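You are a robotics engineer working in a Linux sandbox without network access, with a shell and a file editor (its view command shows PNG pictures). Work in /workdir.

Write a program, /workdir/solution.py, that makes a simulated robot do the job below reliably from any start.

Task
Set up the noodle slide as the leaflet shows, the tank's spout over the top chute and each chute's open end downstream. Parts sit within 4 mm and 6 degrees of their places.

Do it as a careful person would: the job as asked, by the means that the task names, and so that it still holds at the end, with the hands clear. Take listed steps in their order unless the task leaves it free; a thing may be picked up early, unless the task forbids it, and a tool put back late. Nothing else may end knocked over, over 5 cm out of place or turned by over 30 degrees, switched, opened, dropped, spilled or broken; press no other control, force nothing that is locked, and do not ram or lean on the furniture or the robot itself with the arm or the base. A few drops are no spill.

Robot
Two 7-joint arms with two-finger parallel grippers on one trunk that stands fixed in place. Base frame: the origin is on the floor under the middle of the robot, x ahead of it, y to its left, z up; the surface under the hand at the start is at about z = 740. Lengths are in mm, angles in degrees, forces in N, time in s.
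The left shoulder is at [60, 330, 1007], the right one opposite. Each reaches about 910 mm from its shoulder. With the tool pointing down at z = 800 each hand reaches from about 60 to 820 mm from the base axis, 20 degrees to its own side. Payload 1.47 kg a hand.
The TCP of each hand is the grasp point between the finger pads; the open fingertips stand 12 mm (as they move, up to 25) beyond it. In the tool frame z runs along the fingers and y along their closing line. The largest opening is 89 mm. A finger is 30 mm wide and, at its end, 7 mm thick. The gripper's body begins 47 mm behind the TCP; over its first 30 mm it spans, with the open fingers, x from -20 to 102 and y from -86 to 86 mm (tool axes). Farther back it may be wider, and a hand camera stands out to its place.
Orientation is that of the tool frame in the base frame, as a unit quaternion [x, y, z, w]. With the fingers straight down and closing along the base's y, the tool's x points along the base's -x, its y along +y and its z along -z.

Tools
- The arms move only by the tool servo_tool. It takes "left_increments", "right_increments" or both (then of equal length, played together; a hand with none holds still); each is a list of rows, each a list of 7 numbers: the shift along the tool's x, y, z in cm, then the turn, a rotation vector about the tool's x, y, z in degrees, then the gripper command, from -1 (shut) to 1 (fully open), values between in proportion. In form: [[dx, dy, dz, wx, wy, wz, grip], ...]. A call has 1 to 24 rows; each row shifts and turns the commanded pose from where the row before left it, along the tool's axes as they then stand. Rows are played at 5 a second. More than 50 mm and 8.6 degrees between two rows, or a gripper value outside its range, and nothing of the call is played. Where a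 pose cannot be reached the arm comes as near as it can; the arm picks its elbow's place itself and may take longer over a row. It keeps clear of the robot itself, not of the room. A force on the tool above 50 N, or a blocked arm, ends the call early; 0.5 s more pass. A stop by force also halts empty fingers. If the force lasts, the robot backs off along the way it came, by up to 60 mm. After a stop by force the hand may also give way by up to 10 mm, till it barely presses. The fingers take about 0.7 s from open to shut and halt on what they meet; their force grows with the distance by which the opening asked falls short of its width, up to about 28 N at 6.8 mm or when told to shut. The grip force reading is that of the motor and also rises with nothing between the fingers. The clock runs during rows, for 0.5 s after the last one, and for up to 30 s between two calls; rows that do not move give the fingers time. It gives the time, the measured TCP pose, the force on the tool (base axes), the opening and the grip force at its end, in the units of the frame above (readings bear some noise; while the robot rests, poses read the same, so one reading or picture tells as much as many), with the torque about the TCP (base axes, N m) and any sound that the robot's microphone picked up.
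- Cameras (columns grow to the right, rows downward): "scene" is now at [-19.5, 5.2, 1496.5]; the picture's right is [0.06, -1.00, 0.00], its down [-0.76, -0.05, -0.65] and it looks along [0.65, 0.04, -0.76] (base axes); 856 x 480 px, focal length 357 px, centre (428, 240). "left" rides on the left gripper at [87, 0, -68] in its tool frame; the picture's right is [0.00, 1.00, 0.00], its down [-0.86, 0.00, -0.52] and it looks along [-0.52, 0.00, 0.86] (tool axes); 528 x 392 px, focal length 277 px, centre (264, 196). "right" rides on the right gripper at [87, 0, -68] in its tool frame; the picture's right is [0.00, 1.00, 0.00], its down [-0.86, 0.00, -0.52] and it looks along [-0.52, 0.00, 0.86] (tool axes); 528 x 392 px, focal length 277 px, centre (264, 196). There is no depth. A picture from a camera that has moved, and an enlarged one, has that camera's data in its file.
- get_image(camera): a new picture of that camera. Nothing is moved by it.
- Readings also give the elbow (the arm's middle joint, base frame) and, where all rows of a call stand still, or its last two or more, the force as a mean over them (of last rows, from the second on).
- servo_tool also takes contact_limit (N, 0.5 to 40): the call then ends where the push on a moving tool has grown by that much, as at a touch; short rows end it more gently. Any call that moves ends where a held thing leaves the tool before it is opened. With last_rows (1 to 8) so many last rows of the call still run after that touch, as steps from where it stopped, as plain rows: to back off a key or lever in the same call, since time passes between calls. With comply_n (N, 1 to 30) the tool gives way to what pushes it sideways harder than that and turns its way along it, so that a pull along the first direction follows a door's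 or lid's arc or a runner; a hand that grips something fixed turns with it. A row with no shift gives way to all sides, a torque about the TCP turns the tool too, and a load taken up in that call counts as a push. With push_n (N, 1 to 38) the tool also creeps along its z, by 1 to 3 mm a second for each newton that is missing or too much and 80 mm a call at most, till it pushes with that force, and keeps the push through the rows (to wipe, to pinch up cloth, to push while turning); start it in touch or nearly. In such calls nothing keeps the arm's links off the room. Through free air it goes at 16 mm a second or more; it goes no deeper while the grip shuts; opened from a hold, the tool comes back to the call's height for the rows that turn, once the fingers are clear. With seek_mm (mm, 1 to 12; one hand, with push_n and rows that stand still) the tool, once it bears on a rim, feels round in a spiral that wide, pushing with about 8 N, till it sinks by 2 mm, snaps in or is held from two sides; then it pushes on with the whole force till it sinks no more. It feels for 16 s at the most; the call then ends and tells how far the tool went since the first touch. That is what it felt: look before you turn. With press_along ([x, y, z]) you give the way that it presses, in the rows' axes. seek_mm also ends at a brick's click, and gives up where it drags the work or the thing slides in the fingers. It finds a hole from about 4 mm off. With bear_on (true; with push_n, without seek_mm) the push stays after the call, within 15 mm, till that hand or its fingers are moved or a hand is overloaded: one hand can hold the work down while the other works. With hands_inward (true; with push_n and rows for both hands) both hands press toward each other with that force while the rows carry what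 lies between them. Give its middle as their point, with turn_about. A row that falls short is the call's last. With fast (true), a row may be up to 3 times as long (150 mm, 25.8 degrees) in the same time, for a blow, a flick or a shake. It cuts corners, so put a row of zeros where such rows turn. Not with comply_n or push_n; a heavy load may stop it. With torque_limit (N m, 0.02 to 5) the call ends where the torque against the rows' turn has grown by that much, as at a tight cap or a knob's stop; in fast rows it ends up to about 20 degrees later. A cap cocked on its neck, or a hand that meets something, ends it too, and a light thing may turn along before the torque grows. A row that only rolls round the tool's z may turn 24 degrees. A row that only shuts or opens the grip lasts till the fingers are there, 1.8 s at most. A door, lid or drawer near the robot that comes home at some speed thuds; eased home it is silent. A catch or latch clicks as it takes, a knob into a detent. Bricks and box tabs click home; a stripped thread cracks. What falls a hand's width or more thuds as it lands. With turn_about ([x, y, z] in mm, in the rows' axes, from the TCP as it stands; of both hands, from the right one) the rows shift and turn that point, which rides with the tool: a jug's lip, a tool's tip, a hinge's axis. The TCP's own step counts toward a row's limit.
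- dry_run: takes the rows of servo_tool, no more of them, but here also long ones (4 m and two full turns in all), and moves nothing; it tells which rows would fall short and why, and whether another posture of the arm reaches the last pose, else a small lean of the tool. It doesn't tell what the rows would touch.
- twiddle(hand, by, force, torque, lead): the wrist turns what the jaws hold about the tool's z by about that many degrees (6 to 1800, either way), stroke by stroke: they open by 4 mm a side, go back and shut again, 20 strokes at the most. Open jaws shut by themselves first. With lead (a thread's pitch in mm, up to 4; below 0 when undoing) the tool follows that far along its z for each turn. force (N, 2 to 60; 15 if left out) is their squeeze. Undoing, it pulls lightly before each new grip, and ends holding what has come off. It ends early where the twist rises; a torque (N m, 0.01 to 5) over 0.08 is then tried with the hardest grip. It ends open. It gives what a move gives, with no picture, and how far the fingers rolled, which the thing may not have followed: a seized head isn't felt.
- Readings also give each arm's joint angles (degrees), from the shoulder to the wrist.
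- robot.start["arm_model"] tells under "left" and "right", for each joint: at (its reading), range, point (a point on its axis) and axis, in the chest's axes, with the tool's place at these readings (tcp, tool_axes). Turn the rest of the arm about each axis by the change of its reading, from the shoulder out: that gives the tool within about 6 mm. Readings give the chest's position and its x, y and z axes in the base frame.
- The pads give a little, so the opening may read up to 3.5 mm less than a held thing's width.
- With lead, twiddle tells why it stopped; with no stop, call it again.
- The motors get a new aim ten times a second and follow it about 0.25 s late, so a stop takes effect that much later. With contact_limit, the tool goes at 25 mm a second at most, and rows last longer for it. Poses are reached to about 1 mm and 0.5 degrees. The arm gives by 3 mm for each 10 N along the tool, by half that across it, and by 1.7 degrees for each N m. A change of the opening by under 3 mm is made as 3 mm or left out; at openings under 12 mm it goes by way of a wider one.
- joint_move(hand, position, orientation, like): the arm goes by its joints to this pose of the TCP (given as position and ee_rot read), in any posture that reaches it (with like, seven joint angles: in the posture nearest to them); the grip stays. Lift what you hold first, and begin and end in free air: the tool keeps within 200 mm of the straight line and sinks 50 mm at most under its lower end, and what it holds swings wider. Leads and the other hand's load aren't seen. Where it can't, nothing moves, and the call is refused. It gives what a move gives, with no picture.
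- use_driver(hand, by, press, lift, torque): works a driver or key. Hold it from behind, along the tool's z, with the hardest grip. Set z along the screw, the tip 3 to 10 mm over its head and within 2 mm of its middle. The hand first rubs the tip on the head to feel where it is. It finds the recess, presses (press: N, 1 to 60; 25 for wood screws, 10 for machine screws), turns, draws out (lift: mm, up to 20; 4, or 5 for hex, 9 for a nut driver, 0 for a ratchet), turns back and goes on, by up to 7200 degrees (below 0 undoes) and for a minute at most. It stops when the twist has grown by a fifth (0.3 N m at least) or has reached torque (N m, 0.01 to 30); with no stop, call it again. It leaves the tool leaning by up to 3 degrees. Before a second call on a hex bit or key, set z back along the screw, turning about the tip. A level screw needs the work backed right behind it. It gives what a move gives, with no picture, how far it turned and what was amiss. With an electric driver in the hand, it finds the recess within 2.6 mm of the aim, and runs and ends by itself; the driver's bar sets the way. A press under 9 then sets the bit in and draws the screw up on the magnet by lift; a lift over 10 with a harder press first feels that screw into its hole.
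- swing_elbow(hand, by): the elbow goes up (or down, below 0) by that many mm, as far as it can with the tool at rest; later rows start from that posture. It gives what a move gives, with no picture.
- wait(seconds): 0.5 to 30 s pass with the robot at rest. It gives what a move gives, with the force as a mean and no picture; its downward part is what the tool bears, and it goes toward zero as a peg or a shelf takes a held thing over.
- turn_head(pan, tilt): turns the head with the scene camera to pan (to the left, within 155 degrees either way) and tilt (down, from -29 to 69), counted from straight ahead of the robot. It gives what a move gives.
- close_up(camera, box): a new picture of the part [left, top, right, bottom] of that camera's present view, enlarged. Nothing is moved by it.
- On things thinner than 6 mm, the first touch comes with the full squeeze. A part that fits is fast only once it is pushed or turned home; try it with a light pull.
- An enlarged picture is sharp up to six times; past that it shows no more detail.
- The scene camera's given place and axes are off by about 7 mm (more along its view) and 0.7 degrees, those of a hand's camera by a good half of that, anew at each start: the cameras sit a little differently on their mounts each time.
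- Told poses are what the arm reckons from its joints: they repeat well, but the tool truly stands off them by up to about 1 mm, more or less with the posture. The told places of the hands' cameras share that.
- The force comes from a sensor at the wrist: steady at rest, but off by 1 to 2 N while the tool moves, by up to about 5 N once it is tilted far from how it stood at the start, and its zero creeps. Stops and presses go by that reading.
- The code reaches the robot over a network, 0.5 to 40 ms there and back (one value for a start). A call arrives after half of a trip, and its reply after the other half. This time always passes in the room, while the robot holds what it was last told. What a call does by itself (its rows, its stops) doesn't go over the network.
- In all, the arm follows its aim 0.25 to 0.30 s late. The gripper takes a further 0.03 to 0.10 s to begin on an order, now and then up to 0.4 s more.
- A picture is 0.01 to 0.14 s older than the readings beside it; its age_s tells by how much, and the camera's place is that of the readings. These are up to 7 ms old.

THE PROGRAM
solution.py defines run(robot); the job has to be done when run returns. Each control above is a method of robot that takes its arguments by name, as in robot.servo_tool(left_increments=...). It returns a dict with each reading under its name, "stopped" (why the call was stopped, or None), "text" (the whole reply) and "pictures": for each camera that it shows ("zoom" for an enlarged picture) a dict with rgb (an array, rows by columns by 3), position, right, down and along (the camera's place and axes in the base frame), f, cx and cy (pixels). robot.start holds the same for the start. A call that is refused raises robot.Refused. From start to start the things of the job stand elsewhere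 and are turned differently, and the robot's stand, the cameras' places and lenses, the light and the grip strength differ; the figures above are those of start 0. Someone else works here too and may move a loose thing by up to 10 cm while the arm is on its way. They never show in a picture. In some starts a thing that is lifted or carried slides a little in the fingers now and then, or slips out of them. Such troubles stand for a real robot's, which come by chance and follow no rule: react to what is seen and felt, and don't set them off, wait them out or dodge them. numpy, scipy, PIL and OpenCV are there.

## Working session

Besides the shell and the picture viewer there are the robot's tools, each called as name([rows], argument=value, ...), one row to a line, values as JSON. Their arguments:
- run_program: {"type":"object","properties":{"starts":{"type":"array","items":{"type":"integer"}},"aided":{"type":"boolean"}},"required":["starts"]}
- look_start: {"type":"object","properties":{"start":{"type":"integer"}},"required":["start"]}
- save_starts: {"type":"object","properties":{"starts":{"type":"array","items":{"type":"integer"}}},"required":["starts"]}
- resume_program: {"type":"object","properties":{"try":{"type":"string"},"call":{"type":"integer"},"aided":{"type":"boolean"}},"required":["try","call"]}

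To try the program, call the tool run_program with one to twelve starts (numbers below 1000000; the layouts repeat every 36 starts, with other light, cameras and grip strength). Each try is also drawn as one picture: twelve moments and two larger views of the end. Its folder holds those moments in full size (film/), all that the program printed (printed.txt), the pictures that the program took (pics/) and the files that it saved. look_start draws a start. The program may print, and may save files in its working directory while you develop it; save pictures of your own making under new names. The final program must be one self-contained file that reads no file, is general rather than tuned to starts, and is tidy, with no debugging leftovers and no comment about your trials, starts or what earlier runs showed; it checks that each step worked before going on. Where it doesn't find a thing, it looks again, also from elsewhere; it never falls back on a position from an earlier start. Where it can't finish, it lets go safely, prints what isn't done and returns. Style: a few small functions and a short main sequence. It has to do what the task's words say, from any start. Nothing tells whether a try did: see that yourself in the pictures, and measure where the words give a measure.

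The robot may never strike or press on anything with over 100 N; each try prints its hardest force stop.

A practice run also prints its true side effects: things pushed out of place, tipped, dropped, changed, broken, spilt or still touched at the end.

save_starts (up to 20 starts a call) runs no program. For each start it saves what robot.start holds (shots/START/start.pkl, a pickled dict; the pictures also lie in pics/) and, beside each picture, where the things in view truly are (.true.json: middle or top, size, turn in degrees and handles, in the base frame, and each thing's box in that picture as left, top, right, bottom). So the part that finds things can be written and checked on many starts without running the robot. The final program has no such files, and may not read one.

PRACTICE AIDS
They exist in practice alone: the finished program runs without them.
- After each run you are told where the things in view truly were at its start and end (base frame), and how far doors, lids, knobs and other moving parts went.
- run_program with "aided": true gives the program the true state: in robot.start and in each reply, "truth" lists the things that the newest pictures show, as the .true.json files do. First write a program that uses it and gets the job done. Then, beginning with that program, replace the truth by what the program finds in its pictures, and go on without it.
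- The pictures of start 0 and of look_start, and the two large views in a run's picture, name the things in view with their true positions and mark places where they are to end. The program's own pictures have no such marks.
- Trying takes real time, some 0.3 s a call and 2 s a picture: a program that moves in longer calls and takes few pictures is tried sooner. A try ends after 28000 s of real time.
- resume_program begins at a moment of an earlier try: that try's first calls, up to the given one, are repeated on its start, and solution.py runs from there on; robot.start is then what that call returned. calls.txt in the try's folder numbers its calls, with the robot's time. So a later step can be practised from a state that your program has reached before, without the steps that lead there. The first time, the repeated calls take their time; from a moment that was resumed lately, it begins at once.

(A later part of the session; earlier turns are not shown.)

```bash
cd /workdir/dev; cat p1_shapes.py p2_vision.py
```

```text
"""Sets up the bamboo noodle slide as its leaflet shows.

Every thing has a small model: solids, sharp edges and coloured spots. The models are found in
the pictures, kept clear of while moving, and measured in the fingers before they are set down.
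Lengths are in mm and angles in degrees; a pose is a 4 x 4 matrix in the base frame.
"""
from contextlib import suppress
from copy import copy
from dataclasses import dataclass, field
from functools import cached_property
from itertools import chain, islice, pairwise, product

import cv2
import numpy as np
from numpy.linalg import inv, norm
from scipy.spatial.transform import Rotation

TABLE = 740.0


# ---------------------------------------------------------------- poses

def frame(at=(0, 0, 0), yaw=0, pitch=0, roll=0):
    pose = np.eye(4)
    for axis, angle in ((2, yaw), (1, pitch), (0, roll)):
        if angle:
            pose[:3, :3] = pose[:3, :3] @ cv2.Rodrigues(np.eye(3)[axis] * np.radians(angle))[0]
    pose[:3, 3] = at
    return pose


def nudge(six):
    """The pose made of a shift and a rotation vector."""
    pose = frame(six[:3])
    pose[:3, :3] = cv2.Rodrigues(np.radians(np.asarray(six[3:], float)))[0]
    return pose


def as_six(pose):
    return np.r_[pose[:3, 3], Rotation.from_matrix(pose[:3, :3]).as_rotvec(degrees=True)]


def apply(pose, points):
    return np.asarray(points, float) @ pose[:3, :3].T + pose[:3, 3]


def apply_all(poses, points):
    return np.asarray(points) @ poses[:, :3, :3].transpose(0, 2, 1) + poses[:, None, :3, 3]


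def unit(vectors):
    return vectors / (norm(vectors, axis=-1, keepdims=True) + 1e-9)


def raised(pose, by):
    return frame((0, 0, by)) @ pose


def heading(vector):
    return np.degrees(np.arctan2(vector[1], vector[0]))


def wrap(angle):
    return (angle + 180) % 360 - 180


def angle_between(a, b):
    return np.degrees(np.arccos(np.clip(a @ b / norm(a) / norm(b), -1, 1)))


def tilt(pose):
    return angle_between(pose[:3, 2], np.eye(3)[2])


# ---------------------------------------------------------------- solids

@dataclass
class Solid:
    """A box with these half sizes or, if round, a tube: (outer radius, bore radius, half height)."""
    pose: np.ndarray
    half: tuple
    round: bool = False

    def skin(self):
        """Points all over the surface."""
        a, b, h = self.half
        steps = [np.linspace(-s, s, 2 + int(s / 7)) for s in (a, b, h)]
        if self.round:
            around = np.linspace(0, 2 * np.pi, 8 + int(a / 3), endpoint=False)
            rings = [(a, z) for z in steps[2]] + [(r, -h) for r in np.arange(b, a, 15)]
            return apply(self.pose, [(r * np.cos(t), r * np.sin(t), z) for r, z in rings for t in around])
        grid = np.array(list(product(*steps)))
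        return apply(self.pose, grid[(abs(grid) > np.array(self.half) - 0.01).any(1)])


def tube(radius, low, high, bore=0):
    return Solid(frame((0, 0, (low + high) / 2)), (radius, bore, (high - low) / 2), True)


def box(length, width, low, high, x=0, base=np.eye(4)):
    return Solid(base @ frame((x, 0, (low + high) / 2)), (length / 2, width / 2, (high - low) / 2))


class Room:
    """The solids of some things, for asking what is near and what is hidden."""

    def __init__(self, things):
        placed = [(thing.pose @ s.pose, s) for thing in things for s in thing.kind.solids]
        self.into = np.array([inv(pose) for pose, _ in placed], np.float32).reshape(-1, 4, 4)
        self.half = np.array([s.half for _, s in placed], np.float32).reshape(-1, 1, 3)
        self.round = np.array([s.round for _, s in placed], bool).reshape(-1, 1)

    def local(self, points):
        points = np.asarray(points, np.float32).reshape(-1, 3)
        return points @ self.into[:, :3, :3].transpose(0, 2, 1) + self.into[:, None, :3, 3]

    def distance(self, points, table=True):
        """From each point to the nearest solid or the table; below zero inside."""
        p, half = self.local(points), self.half
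        rho = np.hypot(p[..., 0], p[..., 1])
        x = np.where(self.round, rho, abs(p[..., 0])) - half[..., 0]
        y = np.where(self.round, np.where(half[..., 1] > 0, half[..., 1] - rho, -99), abs(p[..., 1]) - half[..., 1])
        z = abs(p[..., 2]) - half[..., 2]
        outside = np.sqrt(sum(np.maximum(d, 0) ** 2 for d in (x, y, z)))
        nearest = (outside + np.minimum(np.maximum(np.maximum(x, y), z), 0)).min(0, initial=999)
        return np.minimum(nearest, np.asarray(points)[..., 2].ravel() - TABLE) if table else nearest

    def hides(self, points, eye):
        """Which points a solid hides from the eye."""
        p = self.local(points).astype(float)
        way = self.local(eye) - p + 1e-6
        way /= norm(way, axis=2, keepdims=True)
        ends = np.sort([(s * (self.half - 0.7) - p) / way for s in (-1, 1)], axis=0)

        def through_circle(radius):
            a, b = (way[..., :2] ** 2).sum(2) + 1e-12, (way[..., :2] * p[..., :2]).sum(2)
            root = np.sqrt(np.maximum(b * b - a * ((p[..., :2] ** 2).sum(2) - radius ** 2), 0))
            return np.array([(-b - root) / a, (-b + root) / a])

        side = np.where(self.round, through_circle(self.half[..., 0] - 0.7),
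                        [ends[0, ..., :2].max(2), ends[1, ..., :2].min(2)])
        enter = np.maximum(np.maximum(side[0], ends[0, ..., 2]), 0)
        leave = np.minimum(np.minimum(side[1], ends[1, ..., 2]), norm(np.asarray(points) - eye, axis=1))
        bore = through_circle(self.half[..., 1] * self.round)
        hollow = np.maximum(np.minimum(leave, bore[1]) - np.maximum(enter, bore[0]), 0)
        return (leave - enter - hollow > 1.5).any(0)


# ---------------------------------------------------------------- what the things look like

# A colour's ranges of log(red / green), log(blue / green) and brightness.
COLOURS = {
    "green": ((-0.7, -0.15), (-1.5, -0.4), (15, 140)),
    "white": ((-0.08, 0.06), (-0.24, 0.06), (135, 255)),
    "wood": ((0.06, 0.32), (-0.42, -0.1), (90, 245)),
    "yellow": ((0.02, 0.26), (-1.4, -0.42), (55, 230)),
    "red": ((0.6, 2.5), (-1.0, 0.1), (20, 170)),
    "blue": ((-1.5, 0.22), (0.17, 1.8), (3, 110)),
    "dark": ((-0.3, 0.6), (-1.1, 0.1), (0, 34)),
}
# Mixes of red, green and blue that are higher on the inner side of an edge.
BRIGHT, CREAM = np.array([0.33, 0.33, 0.33]), np.array([0.2, 0.1, 0.7])
GREEN, RED, YELLOW = np.array([-0.8, 1.4, -0.6]), np.array([1.0, -1.0, 0]), np.array([0.3, 0.7, -1.0])
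STRAW, WARM, ROSY = np.array([0.2, 1.0, -0.7]), np.array([1.0, 0, -0.7]), np.array([1.2, -0.9, 0])


def circle(radius, z, mix, inward=(-1, 0), at=(0, 0), n=24):
    """Edge rows (point, tangent, way to the inner side, mix); inward is (radial, axial)."""
    angle = (np.arange(n) + 0.5) * 2 * np.pi / n
    out, up = np.c_[np.cos(angle), np.sin(angle), np.zeros(n)], np.eye(3)[2]
    return np.c_[(*at, z) + radius * out, np.cross(up, out), inward[0] * out + inward[1] * up, np.tile(mix, (n, 1))]


def line(start, end, inward, mix, n=12):
    along = np.subtract(end, start, dtype=float)
    points = start + along * (np.arange(n)[:, None] + 0.5) / n
    return np.c_[points, np.tile([*along / norm(along), *inward, *mix], (n, 1))]


def rectangle(length, width, z, mix, n=12):
    a, b = length / 2, width / 2
    return [edge for s in (-1, 1) for edge in (line((-a, s * b, z), (a, s * b, z), (0, -s, 0), mix, n),
                                               line((s * a, -b, z), (s * a, b, z), (-s, 0, 0), mix, n))]


def spots(colour, points, normals=(0, 0, 1)):
    """Spot rows (point, normal, colour's number)."""
    points = np.array(points, float)
    return np.c_[points, np.broadcast_to(normals, points.shape), np.full(len(points), list(COLOURS).index(colour))]


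def ring(colour, radius, z, at=(0, 0), n=8):
    return spots(colour, circle(radius, z, BRIGHT, at=at, n=n)[:, :3])


def belt(colour, radius, heights, n=10):
    rows = np.vstack([circle(radius, z, BRIGHT, n=n) for z in heights])
    return spots(colour, rows[:, :3], -rows[:, 6:9])


def moved(rows, pose, vectors):
    """Rows whose point and following vectors are carried by a pose."""
    rows = np.vstack(rows)
    rows[:, :3] = apply(pose, rows[:, :3])
    for i in range(3, 3 + 3 * vectors, 3):
        rows[:, i:i + 3] = rows[:, i:i + 3] @ pose[:3, :3].T
    return rows


@dataclass(eq=False)
class Kind:
    """A thing's model; its origin is the middle of its foot."""
    name: str
    solids: list
    spots: list
    edges: list  # the plain ones, by which it is looked for
    fine_edges: list = field(default_factory=list)
    rods: list = field(default_factory=list)  # round rods: the radius, and edge rows along the middle
    period: float = 0  # the turn after which it looks the same; 0 if round
    rounded: bool = False  # its edges show only against what lies behind them

    def __post_init__(self):
        self.spots, self.edges = np.vstack(self.spots), np.vstack(self.edges)
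        self.skin = np.vstack([solid.skin() for solid in self.solids])
        self.height = self.skin[:, 2].max()
        self.radius = norm(self.skin[:, :2], axis=1).max()

    @cached_property
    def room(self):
        return Room([Thing(self, np.eye(4))])

    def outline(self, eye, fine=True):
        """The edges that this eye sees at a fair angle, with both sides of each rod."""
        edges = [self.edges, *self.fine_edges * fine]
        for (radius, rows), side in product(self.rods, (-1, 1)):
            if fine or radius > 4:
                middle, along = rows[:, :3], rows[:, 3:6]
                across = np.cross(along, eye - middle)
                near = np.minimum(radius / (norm(across, axis=1, keepdims=True) + 1e-9), 1)
                out = np.cross(unit(across), along) * near + side * unit(across) * np.sqrt(1 - near ** 2)
                edges.append(np.c_[middle + radius * out, along, -out, rows[:, 9:]])
        edges = np.vstack(edges)
        sight = unit(edges[:, :3] - eye)
        fair = abs((np.cross(edges[:, 3:6], edges[:, 6:9]) * sight).sum(1)) > 0.12
        return edges[fair & ((sight * edges[:, 6:9]).sum(1) < 0) if self.rounded else fair]


def rod(radius, start, end, mix, n=12):
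    return radius, line(start, end, (0, 0, 0), mix, n)


PEG = 10.0


def post_kind(name, length, band):
    marks = [ring("white", 8, length), belt("white", 5, [length + 3], 6), belt(band, 12, [length - 12], 24),
             belt("green", 12, np.r_[length - 4.5, length - 20, np.linspace(30, length - 32, 4)])]
    fine = [circle(12, z, GREEN, (0, way), n=n) for z, way, n in ((0.5, 1, 36), (length - 15.4, -1, 24), (length - 8, 1, 24))]
    rods = [rod(12, (0, 0, 0), (0, 0, length - 18), GREEN, 8 + length // 12), (0.9, circle(12, length / 2 + 0.4, CREAM))]
    return Kind(name, [tube(12, 0, length), tube(5, length, length + PEG)], marks, [circle(12, length, CREAM)], fine, rods)


def chute_kind(name, length, foot):
    """The open end is toward +x; the trough's rim falls by four degrees that way."""
    rim, end = frame((0, 0, 44.6), pitch=4), length / 2
    arc = moved([circle(22, 0, CREAM, n=24)], frame((end, 0, 0), pitch=90), 2)
    edges = [line((-end + 2, -16, 0), (-end + 2, 16, 0), (1, 0, 0), BRIGHT, 8),
             line((-end + 6.2, -15, 0), (-end + 6.2, 15, 0), (-1, 0, 0), BRIGHT, 8)]
    for s in (-1, 1):
        edges += [line((-end, s * 22, 0), (end, s * 22, 0), (0, -s, 0), CREAM, 24),
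                  line((end, s * 19, 0), (end, s * 21, 0), (-1, 0, 0), CREAM, 2),
                  line((-end, s * 19, 0), (-end, s * 21, 0), (1, 0, 0), CREAM, 2)]
    inner = [line((-end + 10, s * 18, 0), (end, s * 18, 0), (0, s, 0), BRIGHT, 12) for s in (-1, 1)]
    marks = [spots("white", list(product(np.linspace(-end + 4, end - 22, 7), (-19.5, 19.5), [0])))]
    solids = [box(length, 44, -12, 0, base=rim), box(length, 30, -21, -12, base=rim)]
    return Kind(name, solids + [box(24, 36, 0, 25, x) for x in (-foot, foot)], [moved(marks, rim, 1)],
                [moved(edges, rim, 2)], [moved([*inner, arc[arc[:, 2] < -6]], rim, 2)], period=360)


def tank_kind():
    """The spout is toward +x."""
    spout = Solid(frame((42, 0, 26.1), pitch=96), (4.5, 0, 18), True)
    marks = [ring("white", 24, 70), belt("green", 26, (8, 35, 60)), spots("yellow", [(x, 0, 34 - x / 10) for x in range(34, 60, 3)])]
    return Kind("tank", [tube(26, 0, 70), spout], marks, [circle(26, 70, CREAM)],
                [circle(26, 0, GREEN, (0, 1)), circle(22, 70, CREAM, (1, 0))],
                [rod(26, (0, 0, 0), (0, 0, 70), GREEN, 10), rod(4.5, (34, 0, 27), (60, 0, 24.2), YELLOW)], 360)


HOLES = [("black", -150, 62), ("red", -60, 62), ("red", 80, 62), ("yellow", 135, 53), ("yellow", 135, -17),
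         ("white", 110, -62), ("white", -30, -62)]
BOARD_TOP = 24.0
PAIL_RING, CUP_RINGS = (-118, -48), [(-18, 2), (56, 2)]


def board_kind():
    mixes = {"black": -BRIGHT, "red": RED, "yellow": YELLOW, "white": CREAM}
    marks = [spots("wood", list(product(np.linspace(-178, 178, 5), (-102, 98), [BOARD_TOP])))]
    marks += [ring(c.replace("black", "dark"), 15, BOARD_TOP, at, 4) for c, *at in HOLES]
    rings = [circle(17.5, BOARD_TOP, mixes[c], at=at) for c, *at in HOLES]
    rings += [circle(12.6, BOARD_TOP, BRIGHT, (1, 0), at) for c, *at in HOLES if c in ("yellow", "white")]
    rods = [(2.55, circle(r, BOARD_TOP + 1.8, -BRIGHT, at=at, n=int(r))) for r, at in [(51.1, PAIL_RING), *product([26.4], CUP_RINGS)]]
    return Kind("board", [box(380, 220, 0, BOARD_TOP)], marks, rectangle(380, 220, BOARD_TOP, BRIGHT, 30), rings, rods, 360)


def leaflet_kind():
    """It leans back, toward +x, on its stand."""
    sheet = frame((76, 0, 134), pitch=-60)
    margin = [(x, y, 0) for x, y in product(np.linspace(-146, 146, 5), np.linspace(-206, 206, 6))
              if abs(x) > 140 or abs(y) > 200]
    return Kind("leaflet", [box(304, 422, -15, 0, base=sheet), box(110, 422, 0, 60, 110)],
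                [moved([spots("white", margin)], sheet, 1)], [moved(rectangle(304, 422, 0, CREAM, 20), sheet, 2)], period=360)


BOARD, LEAFLET, TANK = board_kind(), leaflet_kind(), tank_kind()
RACK = Kind("rack", [box(200, 100, 0, 28)], [spots("white", list(product(np.linspace(-94, 94, 5), (-45, 0, 45), [28])))],
            rectangle(200, 100, 28, CREAM), period=180)
TIN = Kind("tin", [tube(58, 0, 140)], [ring("wood", 45, 140), belt("blue", 58, (20, 100))], [circle(58, 140, BRIGHT, n=36)])
PAIL = Kind("pail", [tube(50, 0, 45, 44.7), tube(45, 0, 5)], [ring("white", 47.4, 45, n=16)],
            [circle(50, 45, CREAM, n=36), circle(44.7, 45, CREAM, (1, 0), n=36)])
STRAINER = Kind("strainer", [tube(55, 26, 38, 38), tube(42, 8, 26, 36), tube(30, 0, 8)], [ring("yellow", 47, 40, n=16)],
                [circle(55, 38, STRAW, n=48), circle(39.5, 40, STRAW, (1, 0), n=24)], [circle(55, 27.5, STRAW, (0, 1), n=48)],
                rounded=True)
CUP = Kind("cup", [tube(27.5, 25, 50, 25), tube(24.5, 0, 25)], [ring("blue", 26.5, 50), belt("blue", 26, (22, 38))],
           [circle(25.2, 50, WARM, n=36)])
LID = Kind("lid", [tube(27, 7, 12), tube(21, 0, 7), tube(8, 12, 28)], [ring("wood", 22, 12, n=12), belt("dark", 8, [18])],
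< truncated lines 326-349 >
...ort * (0.6 + 0.4 * min(np.mean(self.colours or [1]) / 0.6, 1))

    def beats(self, other, margin):
        """Whether this fit is the better one, and not only because less of it is in sight."""
        return self.likeness > other.likeness + margin and self.support * self.in_sight > other.support * other.in_sight

    @property
    def certainty(self):
        """From 0 to 1; high only if the edges and all colours were seen."""
        unseen = len(set(self.kind.spots[:, 6])) - len(self.colours)
        colours = np.minimum(np.array(self.colours) / 0.7, 1)
        return self.support * min(self.in_sight / 24, 1) * colours.prod() * 0.4 ** unseen


# ---------------------------------------------------------------- pictures

class View:
    """One picture, its camera's pose and the spheres of the robot that may stand in its way."""

    def __init__(self, picture, camera, balls=np.zeros((0, 4))):
        self.camera, self.balls = camera, balls
        self.focal, self.centre = picture["f"], np.array([picture["cx"], picture["cy"]]) - 0.5
        self.told = frame(picture["position"])
        self.told[:3, :3] = Rotation.from_matrix(np.c_[picture["right"], picture["down"], picture["along"]]).as_matrix()
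        rgb = picture["rgb"].astype(np.float32)
        self.rgb = cv2.GaussianBlur(rgb * camera.gains ** (1 - (rgb / 255) ** 2), (0, 0), 0.8)
        self.shift = np.eye(4)
        self.size = np.array(self.rgb.shape[1::-1])
        self.light = 1.0  # less where the hand shades the thing of interest

    @cached_property
    def likeness(self):
        return colour_likeness(self.rgb, self.light)

    @property
    def pose(self):
        return self.shift @ self.told @ self.camera.error

    def project(self, points, pose=None):
        pose = self.pose if pose is None else pose
        local = (points - pose[:3, 3].astype(points.dtype)) @ pose[:3, :3].astype(points.dtype)
        return local[..., :2] * (self.focal / np.maximum(local[..., 2:], 1)) + self.centre.astype(points.dtype)

    def pixels(self, points):
        """The row and column of each point, and whether it lies in the picture."""
        uv = self.project(points)
        inside = (uv[..., 0] > 3) & (uv[..., 1] > 3) & (uv[..., 0] < self.size[0] - 4) & (uv[..., 1] < self.size[1] - 4)
        uv = ((uv + 0.5) * inside[..., None]).astype(np.int32)
        return uv[..., 1], uv[..., 0], inside

    def without(self, things):
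        """The same picture with the colours of these things dimmed, so that they are not found again."""
        view, mask = copy(self), np.ones(self.rgb.shape[:2], np.float32)
        for thing in things:
            outline = np.clip(self.project(apply(thing.pose, thing.kind.skin)), -3000, 3000)
            cv2.fillConvexPoly(mask, cv2.convexHull(np.int32(outline + 0.5)), 0.2)
        view.likeness = self.likeness * mask
        return view

    def shows(self, points, room):
        """Which points lie in the picture with neither a thing nor the robot before them."""
        eye, shown = self.pose[:3, 3], self.pixels(points)[2]
        if shown.any():
            points, balls = points[shown], self.balls[norm(self.balls[:, :3] - eye, axis=1) > self.balls[:, 3] + 15]
            to_ball = balls[:, None, :3] - points
            along = (to_ball * unit(eye - points)).sum(2)
            behind_robot = ((along > 0) & ((to_ball ** 2).sum(2) - along ** 2 < balls[:, 3:] ** 2)).any(0)
            shown[shown] = ~behind_robot & ~room.hides(points, eye)
        return shown


@dataclass(eq=False)
class Camera:
    name: str
    slack: tuple  # how far one of its pictures may be shifted and turned from where it is told to be
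    gains: np.ndarray = field(default_factory=lambda: np.ones(3, np.float32))
    error: np.ndarray = field(default_factory=lambda: np.eye(4))

    def balance(self, picture):
        """Sets the colour gains so that the table is grey."""
        view = View(picture, self)
        table = np.array(list(product(range(350, 900, 10), range(-600, 700, 10), [TABLE])))
        rows, columns, inside = view.pixels(table)
        colours = view.rgb[rows[inside], columns[inside]] + 1
        grey = colours[(colours.max(1) < 1.5 * colours.min(1)) & (colours.mean(1) > 25) & (colours.mean(1) < 140)]
        if len(grey) > 100:
            self.gains = self.gains / np.median(grey / grey.mean(1, keepdims=True), axis=0)


def colour_likeness(rgb, light):
    """For each of the COLOURS, how well each pixel fits it, from 0 to 1."""
    logs = np.log(rgb + 4)
    features = logs[..., 0] - logs[..., 1], logs[..., 2] - logs[..., 1], np.log(rgb.mean(2) + 4)
    maps = []
    for red, blue, (dimmest, brightest) in COLOURS.values():
        ranges = red, blue, np.log([dimmest * light + 4, brightest + 4]).tolist()
        miss = sum(np.maximum(np.maximum(low - f, f - high), 0) / slack
                   for f, (low, high), slack in zip(features, ranges, (0.12, 0.2, 0.5)))
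        maps.append(np.maximum(1 - miss, 0))
    return np.array(maps)


# ---------------------------------------------------------------- finding things

def grid(half_x, half_y, step, at=(0, 0, 0)):
    xs, ys = (np.arange(-(half // step), half // step + 1) * step for half in (half_x, half_y))
    return np.array(list(product(xs, ys, [0])), np.float32) + np.float32(at)


def thinned(rows, count):
    return rows[np.linspace(0, len(rows) - 1, min(count, len(rows))).astype(int)].astype(np.float32)


def colour_score(view, marks, shifts):
    """For each shift of the spots, the share of those facing the camera that have their colour."""
    rows, columns, inside = view.pixels(marks[:, :3] + shifts[:, None])
    seen = inside & (unit(view.pose[:3, 3] - shifts) @ marks[:, 3:6].T > 0.2)
    hits = view.likeness[marks[:, 6].astype(int), rows, columns] * seen
    return hits.sum(1) / np.maximum(seen.sum(1), max(len(marks) / 10, 3))


def edge_score(view, edges, shifts, gap):
    """For each shift of the edges, how much their two sides differ as they should."""
    (r0, c0, seen), (r1, c1, also) = (view.pixels(edges[:, :3] + s * edges[:, 6:9] + shifts[:, None]) for s in (gap, -gap))
    step = ((view.rgb[r0, c0] - view.rgb[r1, c1]) * edges[:, 9:]).sum(2)
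    return (np.clip(step / 30, -0.5, 1) * (seen & also)).sum(1) / np.maximum((seen & also).sum(1), len(edges) * 0.6 + 0.1)


def rough_scores(view, kind, turn, shifts, gap, spot_count=40):
    """For each shift of the turned thing, how well its colours and, if those fit, its edges do."""
    eye = apply(inv(turn), view.pose[:3, 3] - shifts.mean(0))
    edges = kind.outline(eye, fine=False)
    edges = thinned(moved([edges[~kind.room.hides(edges[:, :3], eye)]], turn, 2), 24 if gap > 4 else 70)
    scores = colour_score(view, thinned(moved([kind.spots], turn, 1), spot_count), shifts) / 2
    scores[scores > 0.22] += edge_score(view, edges, shifts[scores > 0.22], gap)
    return scores


def guesses(view, kind, turns, shifts, count, known=(), gap=5):
    """The poses, each one of the turns at one of the shifts, that fit the picture best; no two alike."""
    span = 1 + int(min(2 * kind.radius, 60) * view.focal / (view.pose[2, 3] - TABLE))
    coloured = cv2.dilate(view.likeness[np.bincount(kind.spots[:, 6].astype(int)).argmax()], np.ones((span, span)))
    rows, columns, inside = view.pixels(shifts + np.float32(Thing(kind, turns[0]).middle))
    shifts, found = shifts[inside & (coloured[rows, columns] > 0.5)], [np.zeros((0, 5))]
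    for number, turn in enumerate(turns if len(shifts) else []):
        scores = rough_scores(view, kind, turn, shifts, gap, 12 if len(shifts) * len(turns) > 50000 else 40)
        found.append(np.c_[scores, shifts, np.full(len(shifts), number)][scores > 0.55])
    found, ways, room, chosen = np.vstack(found), np.array([turn[:3, :3] for turn in turns]), Room(known), []
    while len(found) and len(chosen) < count:
        best = found[found[:, 0].argmax()]
        pose = frame(best[1:4]) @ turns[int(best[4])]
        if view.shows(apply(pose, kind.edges[:, :3]), room).mean() > 0.4:
            chosen.append(pose)
        turned = abs(ways - pose[:3, :3]).max((1, 2))[found[:, 4].astype(int)] > 0.7
        found = found[turned | (norm(found[:, 1:4] - best[1:4], axis=1) > max(20, kind.radius / 3))]
    return chosen


@dataclass
class Match:
    """The edges of a thing that one picture shows, and where it shows them."""
    view: View
    thing: Thing
    edges: np.ndarray
    found: np.ndarray = None
    at: np.ndarray = None
    normals: np.ndarray = None
    scale: np.ndarray = None
    fits: np.ndarray = None

    def search(self, pose, camera_pose, reach):
        """Looks across each edge, as far as reach (mm), for the steepest step of its colour mix."""
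        view, points = self.view, apply(pose, self.edges[:, :3])
        uv = view.project(points, camera_pose)
        along, inward = (view.project(points + self.edges[:, i:i + 3] @ pose[:3, :3].T, camera_pose) - uv for i in (3, 6))
        normals = unit(along[:, ::-1] * (-1, 1))
        self.normals = normals * np.sign((normals * inward).sum(1, keepdims=True))
        self.scale = view.focal / norm(points - camera_pose[:3, 3], axis=1)
        span = max(reach * np.median(self.scale), 2)
        offsets = np.arange(-span - 1.5, span + 1.6, 0.5)
        tracks = [np.float32((uv + aside * along)[:, None] + offsets[:, None] * self.normals[:, None]) for aside in (-1.2, 0, 1.2)]
        colours = np.mean([cv2.remap(view.rgb, track, None, cv2.INTER_LINEAR, borderMode=cv2.BORDER_REPLICATE) for track in tracks], axis=0)
        profile = (colours * self.edges[:, None, 9:]).sum(2)
        slope = profile[:, 4:] - profile[:, :-4]
        before, here, after = slope[:, :-2], slope[:, 1:-1], slope[:, 2:]
        peaks = np.sqrt(np.maximum(here, 0)) * (here >= before) * (here > after) * np.exp(-(offsets[3:-3] / span) ** 2)
        k = np.arange(len(uv)), peaks.argmax(1)
        fine = 0.25 * (before[k] - after[k]) / np.minimum(before[k] - 2 * here[k] + after[k], -1e-6)
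        self.found = (peaks[k] > 0) & (here[k] > 3 + colours.mean((1, 2)) / 40)
        self.at = uv + (offsets[3:-3][k[1]] + np.clip(fine, -0.5, 0.5))[:, None] * self.normals

    def misses(self, pose, camera_pose, glare):
        """In pixels; bright parts look larger than they are by the glare."""
        off = self.view.project(apply(pose, self.edges[:, :3]), camera_pose) - self.at
        return (off * self.normals).sum(1) - glare * np.sign(self.edges[:, 9:].sum(1).round(1))


def matches_for(views, thing, others):
    room, matches = Room([thing, *others]), []
    for view in views:
        edges = thing.kind.outline(apply(inv(thing.pose), view.pose[:3, 3]))
        edges = edges[view.shows(apply(thing.pose, edges[:, :3]), room)]
        if len(edges) >= 6:
            matches.append(Match(view, thing, edges))
    return matches


def solve(matches, place, freedom, reaches):
    """Fits numbers x, each free by about its freedom; place(x, match) gives the thing's and the camera's pose."""
    freedom = np.r_[freedom, 0.4]
    x, free = np.zeros(len(freedom)), np.flatnonzero(freedom)

    def misses(y):
        return np.concatenate([m.misses(*place(y, m), y[-1]) for m in matches])

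    for reach in reaches:
        for match in matches:
            match.search(*place(x, match), reach)
        found, scale = (np.concatenate([getattr(m, name) for m in matches]) for name in ("found", "scale"))
        miss = misses(x)
        slopes = np.array([(misses(x + 0.01 * np.eye(len(x))[i]) - miss) / 0.01 for i in free]).T
        noise, step = np.hypot(0.6, 0.2 * scale), np.zeros(len(free))
        for _ in range(4):
            weight = found / noise ** 2 / (1 + ((miss + slopes @ step) / np.maximum(reach * scale / 3, noise)) ** 2) ** 2
            step = -np.linalg.solve(slopes.T @ (slopes * weight[:, None]) + np.diag(freedom[free] ** -2.0),
                                    slopes.T @ (weight * miss) + x[free] / freedom[free] ** 2)
        x[free] += step
    for m in matches:
        m.fits = m.found & (abs(m.misses(*place(x, m), x[-1])) < 0.6 + 0.6 * m.scale)
    return x[:-1]


def refit(views, thing, others, freedom, reaches=(10, 6, 3, 2, 1.2), axes=None, anchors=()):
    """The thing fitted to its edges, with how well the pictures bear it out.

    It may shift along and turn about the given axes: by default the base's, through its middle.
    The anchors are things that stand firm and by which the pictures are set right."""
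    middle = frame(thing.middle)
    axes = middle if axes is None else axes
    own, local, back = matches_for(views, thing, others), inv(axes) @ thing.pose, inv(middle)
    if not own:
        return Thing(thing.kind, thing.pose, shift=np.eye(4))
    firm = [m for anchor in anchors for m in matches_for(views, anchor, [t for t in (thing, *others) if t is not anchor])]
    cameras = list(dict.fromkeys(view.camera for view in views))

    def shift(x, camera):
        return middle @ nudge(x[6 + 6 * cameras.index(camera):][:6]) @ back

    def fitted_pose(x):
        return shift(x, cameras[0]) @ axes @ nudge(x[:6]) @ local

    def place(x, match):
        return fitted_pose(x) if match.thing is thing else match.thing.pose, shift(x, match.view.camera) @ match.view.pose

    loose = bool(firm) or len({m.view.camera for m in own}) > 1
    x = solve(own + firm, place, np.r_[freedom, np.ravel([camera.slack for camera in cameras]) * loose], reaches)
    fits = np.concatenate([m.fits for m in own])
    fitted = Thing(thing.kind, fitted_pose(x), fits.mean(), len(fits), shift=shift(x, cameras[0]))
    fitted.colours = colours_seen(views, fitted, others)
    return fitted


def track(views, thing, *terms, **options):
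    """As refit; but a chute looks much the same when shifted lengthwise, so one that fits poorly is tried all along."""
    seen = refit(views, thing, *terms, **options)
    if thing.kind not in CHUTES or seen.likeness > 0.8:
        return seen
    starts = (Thing(thing.kind, thing.pose @ frame((shift, 0, 0))) for shift in range(-104, 105, 8))
    best = max((refit(views, start, *terms, **options) for start in starts), key=lambda fit: fit.likeness)
    return best if best.likeness > max(seen.likeness + 0.15, 0.75) else seen


def colours_seen(views, thing, others):
    """For each of the thing's colours that is in sight, how well its spots have it."""
    marks, room, seen = moved([thing.kind.spots], thing.pose, 1), Room([thing, *others]), {}
    for view in views:
        rows, columns, _ = view.pixels(marks[:, :3])
        facing = (marks[:, 3:6] * unit(view.pose[:3, 3] - marks[:, :3])).sum(1) > 0.25
        for i in np.flatnonzero(view.shows(marks[:, :3], room) & facing):
            seen.setdefault(marks[i, 6], []).append(view.likeness[int(marks[i, 6]), rows[i], columns[i]])
    return [np.mean(values) for values in seen.values() if len(values) > 2]
```

```bash
cd /workdir/dev; sed -n 322,360p p1_shapes.py; sed -n 1,30p p2_vision.py; cat p3_arm.py p4_plan.py
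```

```text
                rounded=True)
CUP = Kind("cup", [tube(27.5, 25, 50, 25), tube(24.5, 0, 25)], [ring("blue", 26.5, 50), belt("blue", 26, (22, 38))],
           [circle(25.2, 50, WARM, n=36)])
LID = Kind("lid", [tube(27, 7, 12), tube(21, 0, 7), tube(8, 12, 28)], [ring("wood", 22, 12, n=12), belt("dark", 8, [18])],
           [circle(26.8, 11.8, ROSY, n=36), circle(26.8, 7.3, ROSY, (0, 1), n=36)], [circle(8, 12, -BRIGHT, (0, 1), n=16)],
           rounded=True)
POSTS = {"white": post_kind("short post", 78, "white"), "yellow": post_kind("medium post", 122, "yellow"),
         "red": post_kind("long post", 166, "red"), "black": post_kind("longest post", 208, "dark")}
CHUTES = LONG_CHUTE, SHORT_CHUTE = chute_kind("long chute", 250, 70), chute_kind("short chute", 160, 35)


@dataclass(eq=False)
class Thing:
    kind: Kind
    pose: np.ndarray
    support: float = 0.0  # the share of its edges in sight that were found
    in_sight: int = 0  # how many of its edges were in sight
    colours: list = field(default_factory=list)
    shift: np.ndarray = None  # from where the first picture's camera was thought to be to where it was

    @property
    def middle(self):
        return apply(self.pose, (0, 0, self.kind.height / 2))

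    @property
    def likeness(self):
        """From 0 to 1; how well what was in sight fits."""
        return self.support * (0.6 + 0.4 * min(np.mean(self.colours or [1]) / 0.6, 1))

    def beats(self, other, margin):
        """Whether this fit is the better one, and not only because less of it is in sight."""
        return self.likeness > other.likeness + margin and self.support * self.in_sight > other.support * other.in_sight

    @property
    def certainty(self):
        """From 0 to 1; high only if the edges and all colours were seen."""
        unseen = len(set(self.kind.spots[:, 6])) - len(self.colours)
        colours = np.minimum(np.array(self.colours) / 0.7, 1)
        return self.support * min(self.in_sight / 24, 1) * colours.prod() * 0.4 ** unseen


# ---------------------------------------------------------------- pictures

class View:
    """One picture, its camera's pose and the spheres of the robot that may stand in its way."""

    def __init__(self, picture, camera, balls=np.zeros((0, 4))):
        self.camera, self.balls = camera, balls
        self.focal, self.centre = picture["f"], np.array([picture["cx"], picture["cy"]]) - 0.5
        self.told = frame(picture["position"])
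        self.told[:3, :3] = Rotation.from_matrix(np.c_[picture["right"], picture["down"], picture["along"]]).as_matrix()
        rgb = picture["rgb"].astype(np.float32)
        self.rgb = cv2.GaussianBlur(rgb * camera.gains ** (1 - (rgb / 255) ** 2), (0, 0), 0.8)
        self.shift = np.eye(4)
        self.size = np.array(self.rgb.shape[1::-1])
        self.light = 1.0  # less where the hand shades the thing of interest

    @cached_property
    def likeness(self):
        return colour_likeness(self.rgb, self.light)

    @property
    def pose(self):
        return self.shift @ self.told @ self.camera.error

    def project(self, points, pose=None):
        pose = self.pose if pose is None else pose
        local = (points - pose[:3, 3].astype(points.dtype)) @ pose[:3, :3].astype(points.dtype)
        return local[..., :2] * (self.focal / np.maximum(local[..., 2:], 1)) + self.centre.astype(points.dtype)


# ---------------------------------------------------------------- the arms

UPPER_ARM, FOREARM, WRIST_BACK, WRIST_ASIDE, WIDEST = 297.7, 351.2, 247.0, 76.0, 89.0
HOVER = 70.0
REST_ANGLES = [-64, -15, 0, 102, 0, 93, 0]


class Trouble(Exception):
    """A step did not go as planned."""


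def tool(at, yaw=0, pitch=0, roll=0):
    """Fingers down and the camera toward yaw; pitch swings the fingers toward the camera's side."""
    return frame(at, yaw, -pitch, 180 + roll)


def fingertip(opening):
    """How far the fingers reach beyond the TCP."""
    return np.sqrt(55 ** 2 - (opening / 2 - 9) ** 2) - 29.9


def hand_balls(opening, tip):
    """Spheres (x, y, z, radius) that make up the hand, in the tool's frame."""
    finger = [(x, 3.5, -3.5, 3.5) for x in (-12.5, -6, 0, 6, 12.5)]
    finger += [(x, 6.5, z, 6.5) for x, z in product((-9.5, 0, 9.5), (-14, -24, -34))]
    finger += [(x, y, z, 12) for x in (-6, 6) for y, z in ((12, -46), (20, -60), (29, -74))]
    finger = np.add(finger, (0, opening / 2, tip, 0))
    body = [(0, y, -67, 20) for y in (-32, -16, 0, 16, 32)] + [(0, y, z, 38) for y in (-14, 14) for z in (-100, -130)]
    body += [(0, 0, z, 48) for z in (-170, -205, -240)] + [(90, 0, -78, 26), (68, 0, -115, 20), (48, 0, -148, 22)]
    return np.vstack([finger, finger * (1, -1, 1, 1), body])


class Arm:
    def __init__(self, robot, side):
        self.robot, self.side, self.reply = robot, side, robot.start
        self.sign = 1 if side == "left" else -1
        self.shoulder = np.array([60.0, 330 * self.sign, 1007])
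        self.rest = tool((230, 680 * self.sign, 1150), 64 * self.sign)
        self.camera = Camera(side, (1.5, 1.5, 1, 0.2, 0.2, 0.2))
        self.camera.balance(robot.start["pictures"][side])
        self.error = np.eye(4)  # from where the arm tells it is to where it is
        self.grip = 1.0
        self.load, self.held = None, None  # the thing it has taken, and that thing's pose in the tool's frame

    def reading(self, name):
        return np.array(self.reply[f"{self.side}_{name}"])

    @property
    def pose(self):
        told = frame(self.reading("position"))
        told[:3, :3] = Rotation.from_quat(self.reading("ee_rot")).as_matrix()
        return self.error @ told

    @property
    def opening(self):
        return float(self.reading("gripper_width"))

    @property
    def holding(self):
        return self.grip == -1 and self.opening > 3

    @property
    def awkward(self):
        """Whether the elbow has swung far round or the wrist has flipped."""
        angles = self.reading("joint angles")
        return abs(angles[2]) > 80 or angles[5] < 0

    def wrist(self, poses):
        """Where the wrist stands from the shoulder, and the hand's twist from its middle position."""
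        x, z = poses[..., :3, 0], poses[..., :3, 2]
        back = poses[..., :3, 3] - WRIST_BACK * z - self.shoulder
        out = unit(back * (1, 1, 0))
        aside = unit(out - z * (out * z).sum(-1, keepdims=True))
        twist = np.arctan2((np.cross(aside, x) * z).sum(-1), (aside * x).sum(-1))
        return back - WRIST_ASIDE * aside, np.degrees(twist)

    def elbow(self, wrist):
        """Where the raised elbow stands from the shoulder."""
        span = np.clip(norm(wrist, axis=-1, keepdims=True), 60, 648)
        along = (span ** 2 + UPPER_ARM ** 2 - FOREARM ** 2) / (2 * span)
        way = unit(wrist)
        return way * along + unit((0, 0, 1) - way * way[..., 2:]) * np.sqrt(UPPER_ARM ** 2 - along ** 2)

    def strain(self, poses):
        """How awkward each pose is; endless if it is out of reach."""
        wrist, twist = self.wrist(poses)
        span, out = norm(wrist, axis=-1), unit(wrist * (1, 1, 0))
        across = -self.sign * np.degrees(np.arctan2(wrist[..., 1], wrist[..., 0]))
        sideways = abs(np.cross(out, poses[..., :3, 2])[..., 2])
        cost = (0.05 * abs(twist) + 0.4 * np.maximum(abs(twist) - 100, 0) + 15 * sideways + 0.5 * np.maximum(across - 40, 0)
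                + 0.3 * np.maximum(span - 600, 0) + 6 * np.maximum(span - 634, 0) + 0.3 * np.maximum(200 - span, 0))
        return np.where((span < 642) & (span > 140) & (wrist[..., 0] > 0) & (abs(twist) < 140) & (across < 65), cost, np.inf)

    def balls(self, poses, opening, tip=None):
        """The spheres of the hand and the forearm at each pose."""
        hand = hand_balls(opening, fingertip(opening) if tip is None else tip)
        wrist = self.wrist(poses)[0][:, None]
        forearm = self.shoulder + wrist + (self.elbow(wrist) - wrist) * np.linspace(0, 1, 6)[:, None]
        centres = np.concatenate([apply_all(poses, hand[:, :3]), forearm], axis=1)
        return np.dstack([centres, np.tile(np.r_[hand[:, 3], [58] * 6], (len(poses), 1))])

    def shadow(self):
        """The spheres of the whole arm as it stands."""
        joints = [(*self.shoulder + self.wrist(self.pose)[0], 58), (*self.reading("elbow"), 85), (*self.shoulder, 85)]
        return np.vstack([self.balls(self.pose[None], self.opening)[0], *(np.linspace(a, b, 7) for a, b in pairwise(joints))])

    def clearance(self, poses, room, opening, tip=None):
        balls = self.balls(poses, opening, tip)
        return (room.distance(balls[..., :3]).reshape(balls.shape[:2]) - balls[..., 3]).min(1)

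    def polar(self, pose):
        """Bearing, distance and height from the shoulder, then yaw from that bearing, pitch and roll."""
        x, y, z = pose[:3, 3] - self.shoulder
        yaw, pitch, roll = Rotation.from_matrix(pose[:3, :3]).as_euler("ZYX", degrees=True)
        return np.array([heading((x, y)), np.hypot(x, y), z, wrap(yaw - heading((x, y))), -pitch, wrap(roll - 180)])

    def within_reach(self, pose):
        """The pose, drawn in or pushed out as far as the arm needs."""
        out = unit((pose[:3, 3] - self.shoulder) * (1, 1, 0))
        for _ in range(4):
            span = norm(self.wrist(pose)[0])
            pose = frame(out * (np.clip(span, 140, 643) - span)) @ pose
        return pose

    def sweep(self, start, end):
        """Poses that swing round the shoulder from start to end."""
        a, b = self.polar(start), self.polar(end)
        change = abs(b - a)
        steps = max(norm(change[:3] * (max(a[1], b[1]) / 57, 1, 1)) / 40, norm([b[0] + b[3] - a[0] - a[3], *change[4:]]) / 7.5)
        path = []
        for bearing, distance, height, yaw, pitch, roll in np.linspace(a, b, 2 + int(steps))[1:]:
            at = self.shoulder + apply(frame(yaw=bearing), (distance, 0, height))
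            path.append(self.within_reach(tool(at, bearing + yaw, pitch, roll)))
        return path

    def route(self, end, room, load=None, margin=35):
        """The lowest way up, across and down that keeps clear; load is points in the tool's frame."""
        start = self.pose
        for height in np.arange(max(start[2, 3], end[2, 3]), 1300, 20):
            corners = [start, raised(start, height - start[2, 3]), raised(end, height - end[2, 3]), end]
            legs = [self.sweep(a, b) for a, b in pairwise(corners)]
            across = np.array([legs[0][-1], *legs[1]])
            gap = self.clearance(across, room, self.opening).min()
            if load is not None:
                gap = min(gap, room.distance(apply_all(across, load)).min())
            if gap > margin:
                return legs
        raise Trouble("there is no free way")

    def follow(self, path, step=48.0, **options):
        """Goes straight from pose to pose; tells whether nothing stopped it."""
        rows = []
        for a, b in pairwise([self.pose, *path]):
            change = as_six(inv(a) @ b)
            count = 1 + int(max(norm(change[:3]) / step, norm(change[3:]) / 8.4))
            for here, there in pairwise(nudge(change * i / count) for i in range(count + 1)):
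                rows.append([*(as_six(inv(here) @ there) / (10, 10, 10, 1, 1, 1)).tolist(), self.grip])
        for i in range(0, len(rows), 24):
            self.reply = self.robot.servo_tool(**{f"{self.side}_increments": rows[i:i + 24]}, **options)
            if self.reply["stopped"]:
                return False
        return True

    def move(self, path, **options):
        if not self.follow(path, **options):
            raise Trouble(self.reply["stopped"])
        if norm(self.pose[:3, 3] - path[-1][:3, 3]) > 8:
            raise Trouble(f"the {self.side} arm fell short")

    def travel(self, end, room, load=None, margin=35):
        for leg in self.route(end, room, load, margin):
            if norm(as_six(inv(self.pose) @ leg[-1])) > 2:
                self.move(leg)

    def settle(self, pose):
        """Brings the load to that pose, taking out what error is left after a move."""
        for _ in range(4):
            if norm(as_six(inv(self.pose @ self.held) @ pose) * (1, 1, 0.3, 1, 1, 1)) < 0.5:
                break
            self.move([pose @ inv(self.held)] * 2, step=12)

    def open_to(self, opening):
        self.grip = float(np.clip(2 * opening / WIDEST - 1, -1, 1))
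        self.follow([self.pose])

    def rise(self):
        self.follow([self.within_reach(raised(self.pose, height)) for height in (8, 18, 30, 45, HOVER)])

    def unfold(self):
        """Goes from any posture to the rest, with the elbow up and every joint near its middle."""
        if self.pose[2, 3] < 1140:
            self.follow([raised(self.pose, 1180 - self.pose[2, 3])])
        self.reply = self.robot.joint_move(hand=self.side, position=self.rest[:3, 3].tolist(),
                                           orientation=Rotation.from_matrix(self.rest[:3, :3]).as_quat().tolist(),
                                           like=REST_ANGLES)

    def park(self, room):
        with suppress(Trouble):
            self.travel(self.rest, room)
        if abs(self.reading("joint angles") - REST_ANGLES).max() > 25 or norm(self.pose[:3, 3] - self.rest[:3, 3]) > 8:
            with suppress(self.robot.Refused):
                self.unfold()

    def look(self, light=1.0):
        self.reply = self.robot.wait(seconds=0.5)
        picture = self.robot.get_image(camera=self.side)["pictures"][self.side]
        view = View(picture, self.camera, self.balls(self.pose[None], self.opening)[0])
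        view.shift, view.light = self.error, light
        return view

    def look_from(self, pose, room):
        """Takes a picture from this pose, raised to well above all things."""
        pose = self.within_reach(raised(pose, max(1040 - pose[2, 3], 0)))
        while self.clearance(pose[None], room, self.opening)[0] < 40:
            pose = self.within_reach(raised(pose, 20))
        self.travel(pose, room)
        return self.look()

    def facing(self, point, yaw=0, pitch=0):
        """A tool pose at the point; yaw counts from the way there."""
        return tool(point, heading(point - self.shoulder) + yaw, pitch)


# ---------------------------------------------------------------- the leaflet

@dataclass(eq=False)
class Place:
    """Where a part belongs in the board's frame, how far it sinks into its seat, and what it rests on."""
    kind: Kind
    pose: np.ndarray
    sink: float
    on: tuple = ()


def leaflet_steps():
    """The places in the leaflet's order; within a step the order is free."""
    foot = BOARD_TOP - 18
    black, *red, yellow_a, yellow_b, white_a, white_b = (Place(POSTS[c], frame((x, y, foot)), 18) for c, x, y in HOLES)

    def on_posts(kind, posts, yaw):
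        shoulder = np.mean([post.pose[:3, 3] for post in posts], axis=0) + (0, 0, posts[0].kind.height - PEG)
        return Place(kind, frame(shoulder, yaw), PEG, posts)

    pail = Place(PAIL, frame((*PAIL_RING, BOARD_TOP)), 5)
    strainer = Place(STRAINER, raised(pail.pose, 19), 26, (pail,))
    cups = [Place(CUP, frame((*at, BOARD_TOP)), 5) for at in CUP_RINGS]
    tank = on_posts(TANK, (black,), 0)
    return [[pail], [strainer], cups, [white_a, white_b, black, yellow_a, yellow_b, *red],
            [on_posts(LONG_CHUTE, (white_a, white_b), 180)], [on_posts(SHORT_CHUTE, (yellow_a, yellow_b), -90)],
            [on_posts(LONG_CHUTE, tuple(red), 0)], [tank], [Place(LID, raised(tank.pose, 63), 7, (tank,))]]


STEPS = leaflet_steps()
PLACES = [place for step in STEPS for place in step]


# ---------------------------------------------------------------- ways to hold the parts

@dataclass
class Grip:
    """How wide a part is between the pads, how far they open for it, and tool poses in its frame."""
    width: float
    opening: float
    holds: np.ndarray
    costs: np.ndarray


def grip_at(points, width, opening, depth, turns=(0,), rolls=(0,)):
    """The fingers reach past a point, best the first, by depth or, where there is no room for that, only just."""
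    holds, costs = [], []
    pitches = (0, 12, 25, 38, 55, 70, 90, 110, -15, -30, -45)
    for point, turn, pitch, roll, shallow in product(points, turns, pitches, rolls, (False, True)):
        back = (10 * np.sign(pitch if pitch < 60 else pitch - 90), 0, 6) if shallow else (0, 0, depth)
        holds.append(tool(point, turn, pitch, roll) @ frame(np.add(back, (0, 0, -fingertip(width)))))
        costs.append(0.3 * abs(pitch) + 1.5 * max(abs(pitch) - 30, 0) + 3 * abs(roll) + 40 * shallow + 25 * (point != points[0]))
    return Grip(width, opening, np.array(holds), np.array(costs))


GRIPS = {PAIL: grip_at([(0, 47.4, 36)], 7, 32, 12), STRAINER: grip_at([(0, 46, 33)], 19, 42, 11),
         CUP: grip_at([(0, 0, 44)], 55, 76, 16), LID: grip_at([(0, 0, 22)], 16, 40, 7.5),
         TANK: grip_at([(0, 0, 56)], 52, 72, 18, range(0, 360, 15)),
         **{kind: grip_at([(0, 0, 42), (-40, 0, 45), (40, 0, 39)], 44, 64, 19, (0, 180), (0, -8, 8, -16, 16)) for kind in CHUTES},
         **{kind: grip_at([(0, 0, kind.height - 25)], 24, 42, 18) for kind in POSTS.values()}}


def blind(kind):
    """Which holds put the hand's camera so straight over a post that it cannot see the foot."""
    return (norm(apply_all(GRIPS[kind].holds, [(87, 0, -68)])[:, 0, :2], axis=1) < 35) & (kind in POSTS.values())


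def gaps(arm, poses, room, grip, opening):
    """How near the hand comes to things on its way down to each pose."""
    gap = np.full(len(poses), 99.0)
    for lift in (0, 15, 32, 50, HOVER):
        clear = gap > 1
        gap[clear] = np.minimum(gap[clear], arm.clearance(raised(poses[clear], lift), room, opening, fingertip(grip.width)))
    return gap


def opening_at(arm, pose, thing, others):
    """The opening that the thing's grip asks for, or less where the fingers would come too near to another."""
    grip, room = GRIPS[thing.kind], Room(others)
    return max(np.arange(grip.opening, grip.width + 5, -1),
               key=lambda opening: min(gaps(arm, pose[None], room, grip, opening)[0], (opening - grip.width) / 2, 4))


def ways(arm, thing, others, failures=(), held=None):
    """For each hold on the thing, or the one it is held by, the best tool pose to come down to, and its cost."""
    grip = GRIPS[thing.kind]
    holds, costs = (grip.holds, grip.costs) if held is None else (inv(held)[None], [0])
    spins = np.array([frame(yaw=yaw) for yaw in range(0, 1 if thing.kind.period else 360, 15)])
    poses = (thing.pose @ spins @ holds[:, None]).reshape(-1, 4, 4)
    costs = np.maximum(arm.strain(poses), arm.strain(raised(poses, HOVER))) + np.repeat(costs, len(spins)) / 2
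    for failed in failures:
        costs += 30 * (abs(poses - failed)[:, :3, :3].max((1, 2)) < 0.3) * (norm(thing.middle - failed[:3, 3]) < 130)
    tried = np.flatnonzero(np.isfinite(costs) & (poses[:, 2, 2] < -0.3))
    tried = tried[gaps(arm, poses[tried], Room([thing] if held is None else []), grip, grip.opening) > 1]
    room = Room([other for other in others if norm(other.middle - thing.middle) < other.kind.radius + 450])
    gap = np.zeros(len(poses))
    gap[tried] = gaps(arm, poses[tried], room, grip, grip.opening)
    tight = tried[gap[tried] < 3]
    gap[tight] = np.minimum(gaps(arm, poses[tight], room, grip, grip.width + 6), 3)
    costs += 2 * np.maximum(12 - gap, 0) + 10 * np.maximum(5 - gap, 0) + np.where(gap > 1, 0, np.inf)
    best = costs.reshape(-1, len(spins)).argmin(1) + len(spins) * np.arange(len(holds))
    return poses[best], costs[best]


@dataclass
class Move:
    """An arm takes a thing at a tool pose and brings it to a goal, where it sinks so far into its seat."""
    cost: float
    arm: Arm
    thing: Thing
    take: np.ndarray
    goal: np.ndarray
    sink: float


def join(thing, takes, leaves, goal, sink):
    """The cheapest move made of each arm's ways to take the thing and to leave it."""
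    moves = []
    for arm in takes:
        costs = takes[arm][1] + leaves[arm][1]
        moves.append(Move(costs.min(), arm, thing, takes[arm][0][costs.argmin()], goal, sink))
    return min(moves, key=lambda move: move.cost)
```

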